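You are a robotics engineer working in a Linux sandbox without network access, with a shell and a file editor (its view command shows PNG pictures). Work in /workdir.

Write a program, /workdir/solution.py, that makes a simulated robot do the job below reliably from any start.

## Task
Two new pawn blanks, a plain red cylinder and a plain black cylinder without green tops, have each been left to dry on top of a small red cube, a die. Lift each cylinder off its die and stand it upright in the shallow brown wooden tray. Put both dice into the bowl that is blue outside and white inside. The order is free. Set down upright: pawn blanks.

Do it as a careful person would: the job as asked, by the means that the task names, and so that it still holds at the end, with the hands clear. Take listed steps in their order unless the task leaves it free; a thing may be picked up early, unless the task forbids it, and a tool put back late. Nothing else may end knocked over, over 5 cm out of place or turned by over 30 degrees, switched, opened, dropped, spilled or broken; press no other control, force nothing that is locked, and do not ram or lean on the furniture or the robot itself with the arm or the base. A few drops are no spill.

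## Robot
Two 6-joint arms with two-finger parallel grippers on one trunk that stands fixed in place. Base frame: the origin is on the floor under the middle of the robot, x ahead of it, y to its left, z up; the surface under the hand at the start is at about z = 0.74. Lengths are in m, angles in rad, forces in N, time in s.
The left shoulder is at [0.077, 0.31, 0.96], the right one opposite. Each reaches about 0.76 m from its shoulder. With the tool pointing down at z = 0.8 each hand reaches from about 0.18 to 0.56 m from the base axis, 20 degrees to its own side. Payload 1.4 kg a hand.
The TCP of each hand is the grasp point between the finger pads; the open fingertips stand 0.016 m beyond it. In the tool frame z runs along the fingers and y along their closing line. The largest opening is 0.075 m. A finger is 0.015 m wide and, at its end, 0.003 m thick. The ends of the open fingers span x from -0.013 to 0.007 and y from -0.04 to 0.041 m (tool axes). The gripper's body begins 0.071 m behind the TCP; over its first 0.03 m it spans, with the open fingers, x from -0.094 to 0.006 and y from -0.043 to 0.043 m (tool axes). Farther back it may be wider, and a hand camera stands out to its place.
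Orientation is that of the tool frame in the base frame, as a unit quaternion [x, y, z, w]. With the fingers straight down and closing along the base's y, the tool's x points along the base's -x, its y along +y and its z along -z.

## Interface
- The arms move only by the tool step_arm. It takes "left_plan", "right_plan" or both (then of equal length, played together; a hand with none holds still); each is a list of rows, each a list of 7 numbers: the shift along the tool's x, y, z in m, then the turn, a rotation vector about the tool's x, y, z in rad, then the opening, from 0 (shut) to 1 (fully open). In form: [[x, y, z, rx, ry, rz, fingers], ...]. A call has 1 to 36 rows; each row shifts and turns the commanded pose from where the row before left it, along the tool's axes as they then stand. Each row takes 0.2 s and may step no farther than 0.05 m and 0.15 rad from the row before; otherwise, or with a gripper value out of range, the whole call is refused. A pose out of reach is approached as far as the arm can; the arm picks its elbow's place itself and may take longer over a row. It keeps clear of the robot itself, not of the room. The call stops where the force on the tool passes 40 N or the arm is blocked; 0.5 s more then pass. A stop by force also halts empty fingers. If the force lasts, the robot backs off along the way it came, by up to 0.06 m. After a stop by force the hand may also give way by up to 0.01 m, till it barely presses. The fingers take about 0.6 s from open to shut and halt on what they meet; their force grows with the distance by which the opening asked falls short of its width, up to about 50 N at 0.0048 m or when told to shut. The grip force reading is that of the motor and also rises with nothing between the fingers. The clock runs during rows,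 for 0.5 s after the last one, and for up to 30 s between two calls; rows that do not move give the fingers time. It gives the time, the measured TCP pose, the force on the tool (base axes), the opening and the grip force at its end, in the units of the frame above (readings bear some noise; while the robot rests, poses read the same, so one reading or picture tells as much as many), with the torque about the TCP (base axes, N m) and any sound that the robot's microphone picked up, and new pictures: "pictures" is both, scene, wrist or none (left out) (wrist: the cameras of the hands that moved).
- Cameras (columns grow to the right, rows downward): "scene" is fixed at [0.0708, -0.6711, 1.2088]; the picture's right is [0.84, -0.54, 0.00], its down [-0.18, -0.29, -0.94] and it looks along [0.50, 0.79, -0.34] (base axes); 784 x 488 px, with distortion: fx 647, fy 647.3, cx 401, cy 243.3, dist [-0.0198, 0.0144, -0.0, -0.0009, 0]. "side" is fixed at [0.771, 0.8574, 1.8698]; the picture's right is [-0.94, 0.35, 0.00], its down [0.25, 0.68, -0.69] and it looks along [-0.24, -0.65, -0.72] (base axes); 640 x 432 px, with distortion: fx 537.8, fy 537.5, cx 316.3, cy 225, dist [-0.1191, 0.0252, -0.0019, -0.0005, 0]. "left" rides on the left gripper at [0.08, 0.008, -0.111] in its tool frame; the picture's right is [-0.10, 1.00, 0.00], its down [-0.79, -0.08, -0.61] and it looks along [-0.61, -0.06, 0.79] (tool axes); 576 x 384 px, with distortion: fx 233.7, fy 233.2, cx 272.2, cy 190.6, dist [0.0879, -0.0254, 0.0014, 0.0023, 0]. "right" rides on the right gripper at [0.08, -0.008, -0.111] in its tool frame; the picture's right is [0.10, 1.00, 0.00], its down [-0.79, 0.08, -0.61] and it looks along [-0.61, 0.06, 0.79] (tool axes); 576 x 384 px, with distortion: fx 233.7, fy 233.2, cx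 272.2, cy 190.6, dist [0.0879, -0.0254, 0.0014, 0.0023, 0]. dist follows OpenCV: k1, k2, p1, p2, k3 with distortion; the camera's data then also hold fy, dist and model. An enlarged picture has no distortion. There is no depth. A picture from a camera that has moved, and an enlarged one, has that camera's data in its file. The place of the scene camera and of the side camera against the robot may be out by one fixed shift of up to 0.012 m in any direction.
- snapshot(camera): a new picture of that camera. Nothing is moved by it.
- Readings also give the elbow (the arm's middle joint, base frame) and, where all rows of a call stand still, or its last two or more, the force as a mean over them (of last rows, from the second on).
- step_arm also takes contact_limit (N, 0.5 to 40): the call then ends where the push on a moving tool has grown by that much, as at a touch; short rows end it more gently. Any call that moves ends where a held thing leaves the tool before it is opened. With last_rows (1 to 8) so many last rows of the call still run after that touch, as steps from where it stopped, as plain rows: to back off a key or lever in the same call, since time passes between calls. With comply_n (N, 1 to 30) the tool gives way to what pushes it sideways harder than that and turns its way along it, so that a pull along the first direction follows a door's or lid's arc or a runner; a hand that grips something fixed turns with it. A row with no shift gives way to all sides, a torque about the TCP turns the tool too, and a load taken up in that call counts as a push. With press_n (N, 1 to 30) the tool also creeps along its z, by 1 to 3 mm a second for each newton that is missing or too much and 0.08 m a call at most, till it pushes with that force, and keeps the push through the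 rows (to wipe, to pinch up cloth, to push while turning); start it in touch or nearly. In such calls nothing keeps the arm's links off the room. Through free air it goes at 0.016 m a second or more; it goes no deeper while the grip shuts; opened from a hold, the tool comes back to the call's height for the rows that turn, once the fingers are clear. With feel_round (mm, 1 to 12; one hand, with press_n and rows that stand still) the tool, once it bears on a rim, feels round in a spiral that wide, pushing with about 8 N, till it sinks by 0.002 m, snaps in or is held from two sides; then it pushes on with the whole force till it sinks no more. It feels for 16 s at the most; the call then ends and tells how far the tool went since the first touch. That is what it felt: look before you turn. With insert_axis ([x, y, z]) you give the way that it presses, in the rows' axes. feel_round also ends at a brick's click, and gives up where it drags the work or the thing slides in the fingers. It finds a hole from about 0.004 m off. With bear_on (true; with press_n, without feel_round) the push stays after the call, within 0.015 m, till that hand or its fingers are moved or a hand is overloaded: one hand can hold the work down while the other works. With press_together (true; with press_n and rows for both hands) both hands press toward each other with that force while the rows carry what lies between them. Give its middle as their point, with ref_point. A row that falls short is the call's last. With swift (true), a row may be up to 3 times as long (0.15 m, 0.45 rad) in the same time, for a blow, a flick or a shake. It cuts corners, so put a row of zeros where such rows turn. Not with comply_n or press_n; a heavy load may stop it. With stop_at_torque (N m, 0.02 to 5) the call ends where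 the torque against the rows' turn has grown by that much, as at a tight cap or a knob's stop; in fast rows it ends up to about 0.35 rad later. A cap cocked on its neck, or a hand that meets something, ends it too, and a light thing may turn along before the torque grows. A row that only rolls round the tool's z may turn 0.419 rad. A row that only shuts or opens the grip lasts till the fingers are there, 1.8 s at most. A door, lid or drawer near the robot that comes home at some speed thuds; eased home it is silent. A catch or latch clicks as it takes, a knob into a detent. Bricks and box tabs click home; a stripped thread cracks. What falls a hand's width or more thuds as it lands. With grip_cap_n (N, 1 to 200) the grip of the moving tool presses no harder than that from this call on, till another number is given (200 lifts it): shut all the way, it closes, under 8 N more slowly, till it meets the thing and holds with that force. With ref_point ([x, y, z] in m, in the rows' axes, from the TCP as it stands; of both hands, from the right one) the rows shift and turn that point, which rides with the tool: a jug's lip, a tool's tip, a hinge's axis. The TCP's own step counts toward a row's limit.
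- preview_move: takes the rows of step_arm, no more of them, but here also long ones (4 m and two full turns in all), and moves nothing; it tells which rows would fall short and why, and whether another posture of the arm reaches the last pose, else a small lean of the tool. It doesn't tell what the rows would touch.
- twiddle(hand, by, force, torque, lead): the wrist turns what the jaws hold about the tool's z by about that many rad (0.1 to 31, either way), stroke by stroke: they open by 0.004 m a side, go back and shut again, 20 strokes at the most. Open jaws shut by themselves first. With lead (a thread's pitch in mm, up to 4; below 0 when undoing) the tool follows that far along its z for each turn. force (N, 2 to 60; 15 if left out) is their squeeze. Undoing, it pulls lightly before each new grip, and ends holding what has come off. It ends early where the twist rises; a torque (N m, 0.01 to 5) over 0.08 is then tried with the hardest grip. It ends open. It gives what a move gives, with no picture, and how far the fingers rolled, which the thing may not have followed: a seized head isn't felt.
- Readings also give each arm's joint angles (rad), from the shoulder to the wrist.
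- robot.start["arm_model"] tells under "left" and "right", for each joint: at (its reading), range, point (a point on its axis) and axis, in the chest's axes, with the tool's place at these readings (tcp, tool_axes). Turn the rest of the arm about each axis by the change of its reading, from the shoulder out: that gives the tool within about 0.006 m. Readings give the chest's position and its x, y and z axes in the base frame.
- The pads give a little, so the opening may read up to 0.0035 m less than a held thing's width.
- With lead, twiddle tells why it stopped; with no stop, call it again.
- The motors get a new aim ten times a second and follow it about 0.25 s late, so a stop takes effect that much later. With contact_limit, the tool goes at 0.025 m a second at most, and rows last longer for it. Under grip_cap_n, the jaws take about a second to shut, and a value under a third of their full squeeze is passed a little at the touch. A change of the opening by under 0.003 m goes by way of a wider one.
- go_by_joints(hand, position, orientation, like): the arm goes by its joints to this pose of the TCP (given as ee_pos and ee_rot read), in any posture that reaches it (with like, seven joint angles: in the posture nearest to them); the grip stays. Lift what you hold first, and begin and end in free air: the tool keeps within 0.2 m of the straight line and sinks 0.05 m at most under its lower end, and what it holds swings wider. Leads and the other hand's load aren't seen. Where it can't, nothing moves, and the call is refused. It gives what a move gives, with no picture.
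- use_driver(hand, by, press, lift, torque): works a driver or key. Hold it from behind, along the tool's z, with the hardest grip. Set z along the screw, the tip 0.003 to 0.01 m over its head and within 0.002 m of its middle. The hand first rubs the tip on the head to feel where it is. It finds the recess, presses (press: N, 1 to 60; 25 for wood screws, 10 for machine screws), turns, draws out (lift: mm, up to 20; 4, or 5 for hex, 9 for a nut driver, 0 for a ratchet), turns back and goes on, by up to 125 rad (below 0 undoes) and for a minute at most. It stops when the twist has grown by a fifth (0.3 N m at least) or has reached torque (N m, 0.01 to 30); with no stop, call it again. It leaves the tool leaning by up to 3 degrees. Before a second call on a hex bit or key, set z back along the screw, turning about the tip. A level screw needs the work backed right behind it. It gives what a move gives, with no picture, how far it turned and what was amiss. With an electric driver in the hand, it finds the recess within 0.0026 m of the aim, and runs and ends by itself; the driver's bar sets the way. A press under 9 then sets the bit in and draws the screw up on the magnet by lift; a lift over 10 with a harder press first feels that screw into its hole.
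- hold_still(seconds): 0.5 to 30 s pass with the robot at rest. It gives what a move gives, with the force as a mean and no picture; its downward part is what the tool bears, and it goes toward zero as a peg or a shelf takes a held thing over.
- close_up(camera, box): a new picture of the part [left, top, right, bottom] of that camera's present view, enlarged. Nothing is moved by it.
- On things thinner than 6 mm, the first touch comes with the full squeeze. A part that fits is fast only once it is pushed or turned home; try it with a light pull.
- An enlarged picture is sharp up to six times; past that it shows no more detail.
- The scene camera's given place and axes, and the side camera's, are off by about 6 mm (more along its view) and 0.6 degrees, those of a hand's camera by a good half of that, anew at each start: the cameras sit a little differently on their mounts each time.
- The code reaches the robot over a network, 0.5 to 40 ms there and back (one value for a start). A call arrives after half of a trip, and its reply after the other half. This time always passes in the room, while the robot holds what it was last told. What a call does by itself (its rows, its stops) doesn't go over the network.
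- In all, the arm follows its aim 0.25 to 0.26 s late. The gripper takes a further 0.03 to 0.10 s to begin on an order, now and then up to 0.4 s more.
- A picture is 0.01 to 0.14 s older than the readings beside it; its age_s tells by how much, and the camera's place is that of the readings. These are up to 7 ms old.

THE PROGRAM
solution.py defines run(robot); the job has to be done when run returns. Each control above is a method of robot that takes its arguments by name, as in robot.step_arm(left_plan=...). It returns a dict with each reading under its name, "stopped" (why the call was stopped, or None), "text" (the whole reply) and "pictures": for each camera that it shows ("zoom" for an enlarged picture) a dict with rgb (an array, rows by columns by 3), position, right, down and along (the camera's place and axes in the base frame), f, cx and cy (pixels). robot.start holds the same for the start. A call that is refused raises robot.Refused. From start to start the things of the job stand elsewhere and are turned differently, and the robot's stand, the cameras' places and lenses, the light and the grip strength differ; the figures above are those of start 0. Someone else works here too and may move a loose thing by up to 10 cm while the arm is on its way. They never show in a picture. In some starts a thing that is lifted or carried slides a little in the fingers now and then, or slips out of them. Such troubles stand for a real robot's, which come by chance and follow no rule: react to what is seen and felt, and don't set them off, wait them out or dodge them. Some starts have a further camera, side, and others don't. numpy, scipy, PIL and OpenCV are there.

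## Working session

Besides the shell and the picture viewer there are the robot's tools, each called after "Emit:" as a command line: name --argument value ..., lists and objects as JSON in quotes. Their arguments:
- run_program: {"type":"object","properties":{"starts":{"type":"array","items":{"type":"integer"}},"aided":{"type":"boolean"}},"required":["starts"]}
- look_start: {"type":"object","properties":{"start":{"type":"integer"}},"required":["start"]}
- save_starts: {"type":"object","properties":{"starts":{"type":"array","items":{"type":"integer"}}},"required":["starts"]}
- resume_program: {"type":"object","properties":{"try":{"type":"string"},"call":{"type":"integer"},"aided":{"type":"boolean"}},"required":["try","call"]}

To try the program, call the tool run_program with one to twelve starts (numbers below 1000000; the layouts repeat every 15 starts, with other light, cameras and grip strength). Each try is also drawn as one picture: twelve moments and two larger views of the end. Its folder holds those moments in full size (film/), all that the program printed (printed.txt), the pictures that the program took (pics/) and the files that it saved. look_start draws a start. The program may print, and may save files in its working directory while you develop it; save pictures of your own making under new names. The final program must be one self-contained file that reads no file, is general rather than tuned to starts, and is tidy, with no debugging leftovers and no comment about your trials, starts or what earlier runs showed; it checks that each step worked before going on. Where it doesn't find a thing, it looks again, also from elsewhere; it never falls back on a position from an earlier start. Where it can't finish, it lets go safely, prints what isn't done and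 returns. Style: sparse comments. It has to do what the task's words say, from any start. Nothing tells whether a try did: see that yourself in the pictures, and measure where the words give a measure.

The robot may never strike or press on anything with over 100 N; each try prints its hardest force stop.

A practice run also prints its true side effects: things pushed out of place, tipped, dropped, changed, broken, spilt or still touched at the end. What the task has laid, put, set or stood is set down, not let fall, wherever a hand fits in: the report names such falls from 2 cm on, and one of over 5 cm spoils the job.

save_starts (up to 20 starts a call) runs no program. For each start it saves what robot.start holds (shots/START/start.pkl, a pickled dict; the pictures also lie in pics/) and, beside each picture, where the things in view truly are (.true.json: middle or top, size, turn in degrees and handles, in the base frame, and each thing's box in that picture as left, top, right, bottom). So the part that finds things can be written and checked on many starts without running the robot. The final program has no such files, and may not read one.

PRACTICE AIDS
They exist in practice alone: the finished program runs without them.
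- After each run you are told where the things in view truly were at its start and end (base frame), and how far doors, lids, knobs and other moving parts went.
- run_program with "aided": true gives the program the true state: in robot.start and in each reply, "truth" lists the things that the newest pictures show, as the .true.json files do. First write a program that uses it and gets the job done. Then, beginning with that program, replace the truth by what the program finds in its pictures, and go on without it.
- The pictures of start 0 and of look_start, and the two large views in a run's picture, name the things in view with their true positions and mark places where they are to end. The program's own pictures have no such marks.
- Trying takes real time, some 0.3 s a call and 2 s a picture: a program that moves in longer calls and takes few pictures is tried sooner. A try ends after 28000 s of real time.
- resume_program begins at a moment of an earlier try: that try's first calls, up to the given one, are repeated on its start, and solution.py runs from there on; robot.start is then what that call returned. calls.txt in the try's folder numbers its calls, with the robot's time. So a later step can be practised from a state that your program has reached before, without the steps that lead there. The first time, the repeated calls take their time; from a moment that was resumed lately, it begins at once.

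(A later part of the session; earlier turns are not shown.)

```bash
cd /workdir && sed -n 900,1463p solution.py
```

```text
def grasp_pose(piece, heading, tilt):
    """The fingertips on either side of the piece, a little above what it rests on."""
    axes = tool_axes(heading, tilt)
    upright = piece.kind in ("stacked", "standing")
    position = piece.foot - axes @ ((-0.002, 0, 0.006) if upright else (-0.001, 0, 0.011))
    if piece.kind == "lying" and abs(wrap(heading - piece.pose[2], np.pi)) < 45 * DEG:
        position -= 0.004 * level(heading)
    tips = {"stacked": DIE + 0.007, "standing": 0.007, "lying": 0.0035, "die": 0.004}[piece.kind]
    position[2] = piece.base + tips - min(axes[2] @ (x, 0, 0.016) for x in (-0.006, 0.006))
    return position, axes


class Grip:
    """How a piece sits in a hand: its middle and its axes in the tool frame."""

    def __init__(self, arm, piece, position, axes):
        self.arm, self.piece = arm, piece
        self.shape = PAWN_POINTS if piece.pawn else DIE_POINTS
        heading = attitude(axes)[0]
        height = {"stacked": DIE + PAWN_LENGTH / 2, "standing": PAWN_LENGTH / 2, "lying": PAWN_RADIUS, "die": DIE / 2}[piece.kind]
        self.middle = (piece.foot + height * UP - position) @ axes * [1, 0, 1]
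        self.by_ends = piece.kind == "lying" and abs(wrap(heading - piece.pose[2], np.pi)) > 45 * DEG
        own = np.eye(3) if piece.kind != "lying" else about(0 if self.by_ends else 1, np.pi / 2)
        self.axes = axes.T @ about(2, heading) @ own
        self.width = PAWN_LENGTH if self.by_ends else 2 * PAWN_RADIUS if piece.pawn else DIE

    @property
    def points(self):
        return self.shape @ self.axes.T + self.middle

    @property
    def upright(self):
        """The tool's tilt at which the piece stands upright."""
        return wrap(np.arctan2(self.axes[0, 2], self.axes[2, 2]), np.pi)

    @property
    def opening(self):
        return 0.046 if self.by_ends else RELEASE_OPENING

    def holding(self):
        return self.width - 0.0045 < self.arm.width < self.width + 0.0025

    def resting(self, spot, heading, tilt):
        """The tool's pose with the piece set down on the spot."""
        axes = tool_axes(heading, tilt)
        position = spot - axes @ self.middle
        position[2] = spot[2] - (self.points @ axes[2]).min()
        return position, axes


def plan_release(world, grip, ground, kind):
    """Cost and (spot, heading, tilt) for leaving the held piece as kind on the ground: tray, bowl or table."""
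    arm, container = grip.arm, getattr(world, ground, None)
    things = [thing for thing in world.things if thing is not grip.piece]
    others = [thing for thing in things if thing.small]
    if ground == "tray":
        spots = [((abs(u) - 0.031) ** 2 / 0.02**2 + (v / 0.018) ** 2, container.placed(np.array([u, v, TRAY_FLOOR])))
                 for u in (-0.042, -0.031, -0.016, 0, 0.016, 0.031, 0.042) for v in (-0.022, -0.012, 0, 0.012, 0.022)]
    elif ground == "bowl":
        # Dice go to either side of the middle, and a finger may brush one that lies there already.
        frame, things = about(2, arm.links.bearing(container.foot)), [thing for thing in things if not thing.small]
        spots = [(drop / 0.003 + 3 * (drop > 0.017) + (v == 0), container.foot + frame @ (u, v, BOWL_INSIDE[0][1] + drop))
                 for u in np.arange(-0.02, 0.016, 0.005) for v in (-0.012, 0, 0.012) for drop in (0, 0.005, 0.01, 0.015, 0.022, 0.03)]
    else:
        spots = [(3 * np.linalg.norm([x - 0.38, y - 0.12 * arm.sign]), np.array([x, y, TABLE]))
                 for x in np.arange(0.32, 0.5, 0.03) for y in np.arange(-0.28, 0.29, 0.04) if world.is_free(np.array([x, y, TABLE]))]
    if kind == "standing":
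        tilts = [] if grip.by_ends else [((lean / 5) ** 2, grip.upright + lean * DEG) for lean in (0, 3, -3, 6, -6, 10, -10, 14, -14)]
    elif kind == "lying" and not grip.by_ends:
        tilts = [(0, wrap(grip.upright + np.pi / 2, np.pi))]
    else:
        tilts = [(abs(wrap(tilt * DEG - grip.upright, np.pi / 2)), tilt * DEG) for tilt in range(18, 50, 3)] + [(0, grip.upright)]
    swings = {"table": np.arange(-100, 101, 20), "tray": np.arange(-45, 46, 15), "bowl": np.arange(-20, 21, 20)}[ground] * DEG
    wanted = np.pi / 2 * grip.by_ends
    options = []
    for cost, spot in spots:
        # The far side is filled first, so that the hand need not reach over anything later.
        cost += 6 * (0.05 - (spot - container.foot) @ level(arm.links.bearing(spot))) if container else 0
        cost += sum(8 * max(1 - piece.distance(spot[None] + 0.01 * UP)[0] / 0.032, 0) ** 2 * (piece.pawn or piece.gap(spot) < 0.021) for piece in others)
        for swing in swings:
            turned = (abs(swing) - wanted) ** 2 * (4 if kind == "lying" else 0.3 if ground == "table" else 1.5)
            options += [(cost + turned + leaning, spot, arm.links.bearing(spot) + swing, tilt) for leaning, tilt in tilts]
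    return cheapest(options, lambda *place: awkwardness(arm, *grip.resting(*place), HAND[grip.opening], things))


def plan_delivery(world, grip, aside=False):
    """Cost, ground, kind and place: where the piece belongs or, if the grip won't do for that, a spot to take it anew."""
    ways = [(0, "bowl", "die"), (60, "table", "die")]
    if grip.piece.pawn:
        ways = [(0, "tray", "standing"), (12, "table", "standing"), (24, "table", "lying")]
    best = np.inf, None, None, None
    for extra, ground, kind in ways[aside:]:
        if extra < best[0]:
            cost, place = plan_release(world, grip, ground, kind)
            if cost + extra < best[0]:
                best = cost + extra, ground, kind, place
    return best


def plan_grasp(world, arms, piece):
    """Cost and (arm, heading, tilt, opening), with an eye to the delivery."""
    options, deliveries = [], {}
    for arm in arms:
        bearing = arm.links.bearing(piece.foot)
        if piece.kind in ("stacked", "standing"):
            headings = [(0, bearing + swing * DEG) for swing in range(-90, 91, 15)]
        else:
            headings = [((skew / 12) ** 2, piece.pose[2] + (quarter + skew) * DEG) for quarter in range(0, 360, 90) for skew in (-12, -6, 0, 6, 12)]
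        for cost, heading in headings:
            swing = wrap(heading - bearing)
            cost += swing**2 + 0.4 * (arm is not arms[0]) + 4 * np.linalg.norm((piece.foot - arm.links.base)[:2])
            cost += 0.25 * wrap(heading - attitude(arm.pose[1])[0]) ** 2 * (len(arms) == 1)
            options += [(cost + ((tilt - 30) / 14) ** 2 + narrow, arm, bearing + swing, tilt * DEG, opening)
                        for tilt in range(18, 49, 3) for narrow, opening in ((0, 0.046), (0.8, 0.036)) if abs(swing) < 1.9]
    things = [thing for thing in world.things if thing is not piece]

    def extra(arm, heading, tilt, opening):
        pose = grasp_pose(piece, heading, tilt)
        cost = awkwardness(arm, *pose, HAND[opening], things)
        grip = Grip(arm, piece, *pose)
        if cost == np.inf or opening < grip.width + 0.012:
            return np.inf
        key = arm, piece.pawn and tilt, grip.by_ends
        if key not in deliveries:
            deliveries[key] = plan_delivery(world, grip)[0]
        return cost + deliveries[key]

    return cheapest(options, extra)


def route(arm, position, axes, height):
    """Poses that lead straight up to the height and then across to the goal, or to the point above it."""
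    (here, now), (heading, tilt) = arm.pose, attitude(axes)
    first = np.r_[here[:2], max(here[2], height), attitude(now)]
    last = np.r_[position[:2], max(position[2], height), heading, tilt]
    count = int(max(np.linalg.norm((last - first)[:3]) / 0.03, np.abs(last - first)[3:].max() / 0.14)) + 1
    return [arm.within_reach(way[:3], tool_axes(*way[3:])) for way in np.linspace(first, last, count + 1)]


def vantage(arm, point, heading, distance, wanted):
    """A pose that shows the point clear of the fingers, at a slant as near to the wanted one as the arm allows."""
    options = []
    for slant in np.arange(16, 66, 3) * DEG:
        axes = tool_axes(heading, slant - 17 * DEG)
        position = point + distance * (np.cos(slant) * UP - np.sin(slant) * level(heading)) - axes @ arm.camera[0]
        position[2] = max(position[2], TRAVEL_HEIGHT)
        reached = position[0] > 0.25 and arm.spare(position, axes) > LEAST_SPARE
        options.append((abs(slant - wanted) - 2 * reached, position, axes))
    return min(options, key=lambda option: option[0])[1:]


class Job:
    def __init__(self, robot):
        self.robot, self.world = robot, World()
        self.arms = [Arm(robot, side) for side in ("left", "right")]
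        self.parked = set()
        self.grip = self.lost = None
        self.checked = False

    @property
    def arm(self):
        """The arm that is over the table."""
        return self.arms[0]

    def look(self, camera=None):
        arm = None if camera else self.arm
        name = camera or arm.side
        picture = self.robot.snapshot(camera=name)["pictures"][name]
        if arm:
            arm.read_picture(picture)
        view = View(name, picture, arm)
        if arm and self.grip:
            self.check_grip(view)
        return self.without_load(view)

    def closer(self, whole, points, margin):
        """An enlarged view of these points."""
        pixels = whole.pixels(points)
        low, high = pixels.min(axis=0), pixels.max(axis=0)
        part = np.clip(((high - low + 2 * margin * whole.scale(points.mean(axis=0))) / whole.size).max(), 1 / 6, 1)
        half = part * whole.size / 2
        middle = np.clip((low + high) / 2, half, whole.size - half)
        box = [int(round(edge)) for edge in (*(middle - half), *(middle + half))]
        picture = self.robot.close_up(camera=whole.name, box=box)["pictures"]["zoom"]
        return self.without_load(View(whole.name, picture, whole.arm, whole))

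    def without_load(self, view):
        if view.arm and self.grip:
            middle = self.grip.middle
            view.hand |= view.silhouette(view.from_tool(middle + 1.35 * (self.grip.points - middle)))
        return view

    def check_grip(self, whole):
        """Make sure that the piece is still held, and see whether a pawn blank has slid between the fingers."""
        grip = self.grip
        if not grip.holding():
            raise Setback(f"the {grip.piece} has slipped out")
        if not grip.piece.pawn:
            return
        view = self.closer(whole, whole.from_tool(grip.points), 0.016)
        view.hand = view.hidden()
        own = view.masks["reddish" if grip.piece.colour == "red" else "black"]

        def place(points, x):
            return view.from_tool(points @ (about(1, x[3]) @ grip.axes).T + grip.middle + x[:3])

        def filled(x):
            return share(own, view.silhouette(place(grip.shape, x)) & ~view.hand)

        mean, down = np.r_[np.zeros(4), view.error], -UP @ self.arm.pose[1]
        for slide in (0.003, 0.008):
            prior = np.diag(np.r_[slide / 3, 0.001, slide / 3, 30 * slide, [1e-5] * 6] ** 2)
            prior[:3, :3] += (1.3 * slide) ** 2 * np.outer(down, down)
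            reach = slide * view.scale(view.from_tool(grip.middle))
            x, _, met = fit(view, view.hand, [(grip.shape, grip.piece.colour)], place, mean, mean, prior, reach, 0.00015)
            fitted = met > 0.5 + 25 * slide and filled(x) > filled(mean) - 0.08
            if fitted and (np.linalg.norm(x[:3]) > 0.0025 or abs(x[3]) > 9 * DEG):
                grip.middle, grip.axes = grip.middle + x[:3], about(1, x[3]) @ grip.axes
            if fitted or filled(mean) > 0.65:
                return

    def calibrate(self):
        """Find the hand camera's place; the open fingers have to stand against a light background for it."""
        arm = self.arm
        for spot in [None, (0.3, 0.2), (0.32, 0.05), (0.28, 0.33), (0.36, 0.12)]:
            if arm.calibrated:
                return
            if spot:
                self.park(self.arms[1])
                self.travel(np.array([spot[0], arm.sign * spot[1], 0.92]), tool_axes(0, -5 * DEG), FULL_OPENING)
            whole = self.look()
            tips = whole.from_tool([FINGERTIP + [0, side * FULL_OPENING / 2, 0] for side in (-1, 1)])
            self.closer(whole, tips, 0.02).calibrate()

    def use(self, arm):
        """Clear the other arm away from the table."""
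        if arm is not self.arm:
            self.arms.reverse()
        self.park(self.arms[1])

    def park(self, arm):
        if arm not in self.parked:
            path = route(arm, np.array([0.3, 0.46 * arm.sign, 1.0]), tool_axes(0.3 * arm.sign, 0.05), TRAVEL_HEIGHT + 0.03)
            arm.move(*path, pace=0.045)
            self.parked.add(arm)

    def travel(self, position, axes, opening):
        """Go up, across and, if the goal is lower, down."""
        arm = self.arm
        self.parked.discard(arm)
        path = route(arm, position, axes, TRAVEL_HEIGHT)
        if arm.pose[0][2] < TRAVEL_HEIGHT - 0.02:
            arm.move(path[0], pace=0.02)
        arm.move(*path[1:], arm.within_reach(position, axes), pace=0.035, opening=None if self.grip else opening)

    def carry(self, position, axes):
        """Take the held piece there, as low as the things in between allow."""
        points = np.vstack([HAND[self.grip.opening], self.grip.points])
        for height in np.arange(TABLE + 0.05, TRAVEL_HEIGHT + 0.03, 0.008):
            path = route(self.arm, position, axes, height)
            swept = np.vstack([at + points @ frame.T for at, frame in path])
            if min(room(self.world.things, swept), swept[:, 2].min() - TABLE) > 0.018:
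                break
        self.arm.move(*path, pace=0.031)

    def examine(self, whole, thing):
        """Look closely at what lies there; returns the view and the sightings, the nearest first."""
        view = self.closer(whole, thing.points(), 0.018)
        found = sorted(self.world.find_pieces(view, thing), key=lambda piece: piece.gap(thing.foot))
        return view, [piece for piece in found if piece.quality > 0.5]

    def scan(self, view):
        """Update the world from a view; whatever is new or changed gets a closer look. Returns the things seen."""
        world, here = self.world, view.camera()[0]
        world.survey(view)
        tray_first = world.tray and world.bowl and world.bowl.gap(here) < world.tray.gap(here)
        seen = []
        for kind in ("tray", "bowl") if tray_first else ("bowl", "tray"):
            if container := world.find_container(view, kind):
                seen.append(container)
                if kind == "bowl" and world.bowl_floor_shown(view) > 0.5:
                    any_red = (view.masks["red"] & world.bowl_mouth(view)).any()
                    seen += world.count_dice(self.closer(view, container.placed(BOWL_FLOOR), 0.015) if any_red else view)
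        for thing in world.find_pieces(view):
            known = world.same_as(thing)
            placed = [piece for piece in world.pieces if piece.pawn and world.in_place(piece) and piece.colour == thing.colour]
            if known and known not in seen:
                seen.append(world.note(thing, seen))
            elif placed and placed[0].gap(thing.foot) < 0.025:
                continue
            elif view.inside(view.pixels(thing.points()), 0.012 * view.scale(thing.foot)).all():
                seen += [world.note(sighting, seen) for sighting in self.examine(view, thing)[1][:1]]
        return seen

    def identify(self, whole, piece, seen):
        """Bring a piece up to date from a close look; it is forgotten if it shows neither there nor in the scan."""
        view, found = self.examine(whole, piece)
        found = [thing for thing in found if (thing.pawn, thing.colour) == (piece.pawn, piece.colour)]
        if found:
            view.learn(*found[0].sighting)
            self.world.note(found[0])
        elif piece not in seen:
            self.forget(piece, "is not where it was")

    def overlook(self, point, wide=False):
        """Look at the table around a point, with the other hand if that is much nearer."""
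        point = np.r_[point[:2], TABLE]
        near, other = (np.linalg.norm(point - arm.links.base) for arm in self.arms)
        self.use(self.arms[1] if other < near - 0.09 and not self.grip else self.arm)
        bearing = self.arm.links.bearing(point)
        stance = (bearing / 2, 0.5, 43 * DEG) if wide else (bearing, 0.32, 22 * DEG)
        self.travel(*vantage(self.arm, point, *stance), FULL_OPENING)
        return self.look()

    def search(self):
        """Look from one place after another until everything is found."""
        world = self.world
        spots = [(self.lost, False), ((0.54, 0.03), True), ("tray", False), ("bowl", False), ((0.54, -0.17), True),
                 ((0.42, -0.17), False), ((0.4, 0.02), False), ((0.56, 0.2), True), ((0.42, 0.2), False),
                 ((0.68, 0.05), True), ((0.45, 0.35), True), ((0.45, -0.33), True)]
        self.lost = None
        for spot, wide in spots:
            if isinstance(spot, str):
                spot = getattr(world, spot) and getattr(world, spot).foot
            if spot is not None and world.missing():
                self.scan(self.overlook(spot, wide))
        for camera in ("scene", "side"):
            if world.missing() and camera in self.robot.start["pictures"] and not self.grip:
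                self.park(self.arm)
                self.scan(self.look(camera))

    def confirm(self, point):
        """Look down on a spot and check the pieces that were left there."""
        world, view = self.world, self.overlook(point)
        seen = self.scan(view)
        for container in (world.tray, world.bowl):
            if container.holds(point) and container not in seen:
                self.forget(container, "is not where it was")
        for piece in list(world.pieces):
            if piece.gap(point) < 0.06 and not world.bowl.holds(piece.foot):
                self.identify(view, piece, seen)

    def forget(self, thing, reason):
        """Drop a thing and its contents from the world, so that they are searched for."""
        world = self.world
        world.pieces = [piece for piece in world.pieces if piece is not thing and (thing.small or not thing.holds(piece.foot))]
        if not thing.small:
            setattr(world, thing.kind, None)
        self.lost = thing.foot
        raise Setback(f"the {thing} {reason}")

    def refine(self, piece, measured):
        """Measure the piece against the hand; returns whether it is still there. Once measured, a glimpse will do."""
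        view = self.closer(self.look(), piece.points(), 0.014)
        sighting = self.world.judge(view, Thing(piece.kind, piece.pose, piece.colour, piece.base))
        if sighting.quality < 0.7:
            found = [thing for thing in self.world.find_pieces(view, piece) if self.world.same_as(thing) is piece]
            sighting = max([sighting, *found], key=lambda thing: thing.quality)
        if sighting.likeness < 0.48:
            return measured and share(view.masks[piece.colour], view.silhouette(piece.points()) & ~view.hand) > 0.1
        view.learn(*sighting.sighting)
        piece.pose = sighting.pose
        return True

    def approach(self, piece):
        """Check the scene from above the piece; returns heading, tilt and opening of a grasp, or None to think again."""
        world = self.world
        _, plan = plan_grasp(world, self.arms, piece)
        if plan is None:
            self.forget(piece, "cannot be taken where it is")
        arm, heading, _, opening = plan
        kind, foot = piece.kind, piece.foot
        self.use(arm)
        self.travel(*vantage(arm, foot + 0.015 * UP, heading, 0.22, 38 * DEG), opening)
        whole = self.look()
        self.identify(whole, piece, self.scan(whole))
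        if piece.kind != kind or piece.gap(foot) > 0.035 or piece not in world.pieces:
            return None
        _, plan = plan_grasp(world, [arm], piece)
        return plan and plan[1:]

    def fetch(self, piece):
        plan = self.approach(piece)
        if plan is None:
            return
        world, arm = self.world, self.arm
        heading, tilt, opening = plan
        position, axes = grasp_pose(piece, heading, tilt)
        self.travel(position + 0.04 * UP, axes, opening)
        for measured, heights in ((False, (0.022, 0.006)), (True, (0.001,))):
            if not self.refine(piece, measured) or np.linalg.norm(grasp_pose(piece, heading, tilt)[0] - position) > 0.02:
                self.forget(piece, "is not where it was")
            position, axes = grasp_pose(piece, heading, tilt)
            arm.move(*[(position + height * UP, axes) for height in heights], pace=0.01)
        arm.settle(position, axes)

        grip = Grip(arm, piece, *arm.pose)
        arm.fingers(*[grip.width + gap for gap in (0.014, 0.007, 0.002)], 0)
        if not grip.holding():
            arm.fingers(opening)
            self.forget(piece, "is not between the fingers")
        self.grip, world.held = grip, piece
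        world.pieces.remove(piece)
        if piece.kind == "stacked":
            world.pieces.append(Thing("die", piece.pose))
            piece.kind = "standing"
        arm.move((arm.pose[0] + 0.006 * UP, axes), (arm.pose[0] + 0.03 * UP, axes), pace=0.01)

    def hover(self, ground, place):
        """Carry the piece over its place and look; backs away for a wider view if the tray or bowl does not show."""
        position, axes = self.grip.resting(*place)
        back, height = {"bowl": (0.02, 0.105), "tray": (0.03, 0.07), "table": (0.0, 0.06)}[ground]
        for away in (0, 0.04, 0.1):
            self.carry(np.r_[position[:2], TABLE + height + away] - (back + away / 2) * level(place[1]), axes)
            seen = self.scan(self.look())
            if ground == "table" or getattr(self.world, ground) in seen:
                return
        self.forget(getattr(self.world, ground), "is not where it was")

    def deliver(self):
        world, grip = self.world, self.grip
        self.look()
        _, ground, kind, place = plan_delivery(world, grip)
        doubted = False
        for _ in range(5):
            if place is None:
                break
            before, container = ground, getattr(world, ground, None)
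            self.hover(ground, place)
            _, ground, kind, place = plan_delivery(world, grip)
            if ground != before or container and getattr(world, ground).gap(container.foot) > 0.03:
                doubted = False
            elif final := self.close_in(ground, place, doubted):
                self.lower(final)
                self.confirm(self.release(kind).foot)
                return
            else:
                doubted = True
                _, ground, kind, place = plan_delivery(world, grip)
        raise Setback(f"found no way to set the {grip.piece} down")

    def close_in(self, ground, place, confirmed):
        """Take a last look from just above the place; returns it as it now is, or None if it needs new thought."""
        world, grip = self.world, self.grip
        (spot, heading, tilt), upright, container = place, grip.upright, getattr(world, ground, None)
        position, axes = grip.resting(*place)
        self.carry(position + 0.026 * UP, axes)
        self.arm.move(self.arm.within_reach(position + 0.026 * UP, axes), pace=0.014)
        view = self.look()
        if container:
            now = world.find_container(view, ground) or confirmed and container
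            if not now or now.gap(container.foot) > 0.015:
                return None
            spot = spot + now.foot - container.foot
        slid = grip.piece.pawn and abs(wrap(grip.upright - upright, np.pi)) > 6 * DEG
        return None if slid else (spot, heading, tilt)

    def lower(self, place):
        """Bring the held piece down until it rests; deep in a far bowl it may have to stay a little above."""
        grip, arm = self.grip, self.arm
        position, axes = grip.resting(*place)
        if place[0][2] > self.world.floor(place[0]) + 0.003:
            arm.move(*[arm.within_reach(position + height * UP, axes) for height in (0.012, 0)], pace=0.01)
            return
        # Over the bare table there is nothing to judge the hand's height by.
        doubt = 0.008 * (place[0][2] == TABLE)
        arm.move(*[arm.within_reach(position + (height + doubt) * UP, axes) for height in (0.018, 0.008)], pace=0.01)
        for _ in range(2):
            arm.touch_down(1.6 + 100 * doubt)
            if arm.pose[0][2] < position[2] + 0.009:
                break
        if not grip.holding() or arm.pose[0][2] > position[2] + (0.012 + 1.5 * doubt if grip.piece.pawn else 0.022):
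            raise Setback(f"the {grip.piece} did not come down on its place")

    def release(self, kind):
        """Let go and lift the hand; returns the piece as it is left."""
        world, grip, arm = self.world, self.grip, self.arm
        position, axes = arm.pose
        middle = position + axes @ grip.middle
        piece = Thing(kind, [*middle[:2], attitude(axes)[0] + np.pi / 2 * grip.by_ends], grip.piece.colour, world.floor(middle))
        world.pieces.append(piece)
        self.grip = world.held = None
        arm.fingers(grip.width + 0.004, grip.width + 0.009, grip.opening)
        arm.move(arm.within_reach(position + 0.04 * UP, axes), pace=0.012)
        return piece

    def recover(self):
        """After a setback, find out whether the piece is still held."""
        if self.grip:
            self.arm.fingers(0)
            if not self.grip.holding():
                self.lost, opening = self.arm.pose[0], self.grip.opening
                self.grip = self.world.held = None
                self.arm.fingers(opening)

    def open_items(self):
        world = self.world
        pieces = [piece for piece in world.pieces if not world.in_place(piece)]
        return sorted(pieces, key=lambda piece: (not piece.pawn, piece.kind == "stacked", piece.gap(self.arm.links.base)))

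    def step(self):
        """Do the next thing; returns False once there is nothing left that can be done."""
        world = self.world
        if world.missing() and not (self.grip and world.tray and world.bowl):
            self.search()
        if not (world.tray and world.bowl):
            return False
        if self.grip:
            self.deliver()
        elif self.open_items():
            self.checked = False
            self.fetch(self.open_items()[0])
        elif not self.checked:
            self.confirm(world.tray.foot)
            self.checked = True
        else:
            return False
        return True

    def work(self):
        for _ in self.arms:
            self.arms.reverse()
            self.calibrate()
        setbacks, shaken = 0, False
        for _ in range(50):
            try:
                if shaken:
                    shaken = False
                    self.recover()
                if setbacks > 10 or not self.step():
                    return
            except Setback as setback:
                print(f"Trying again: {setback}.")
                self.arm.failures.append(self.arm.pose)
                setbacks, shaken = setbacks + 1, True

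    def withdraw(self):
        """Leave anything that is still held on the table, and get the hand clear."""
        if self.grip:
            _, _, kind, place = plan_delivery(self.world, self.grip, aside=True)
            with suppress(Setback):
                if place:
                    position, axes = self.grip.resting(*place)
                    self.carry(position + 0.02 * UP, axes)
                    self.arm.move((position + 0.015 * UP, axes), pace=0.014)
                self.arm.touch_down(2 if place else 7)
            self.release(kind or self.grip.piece.kind)
        self.park(self.arm)

    def report(self):
        world = self.world
        undone = [f"a {piece} is not in its place" for piece in (*self.open_items(), world.held) if piece]
        undone += [f"no {name} was found" for name in world.missing()]
        print("Not done: " + "; ".join(dict.fromkeys(undone)) + "." if undone else "Both pawn blanks stand in the tray and both dice lie in the bowl.")


def run(robot):
    job = Job(robot)
    for stage in (job.work, job.withdraw):
        try:
            stage()
        except (Setback, robot.Refused) as trouble:
            print(f"Stopped: {trouble}.")
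    job.report()
```

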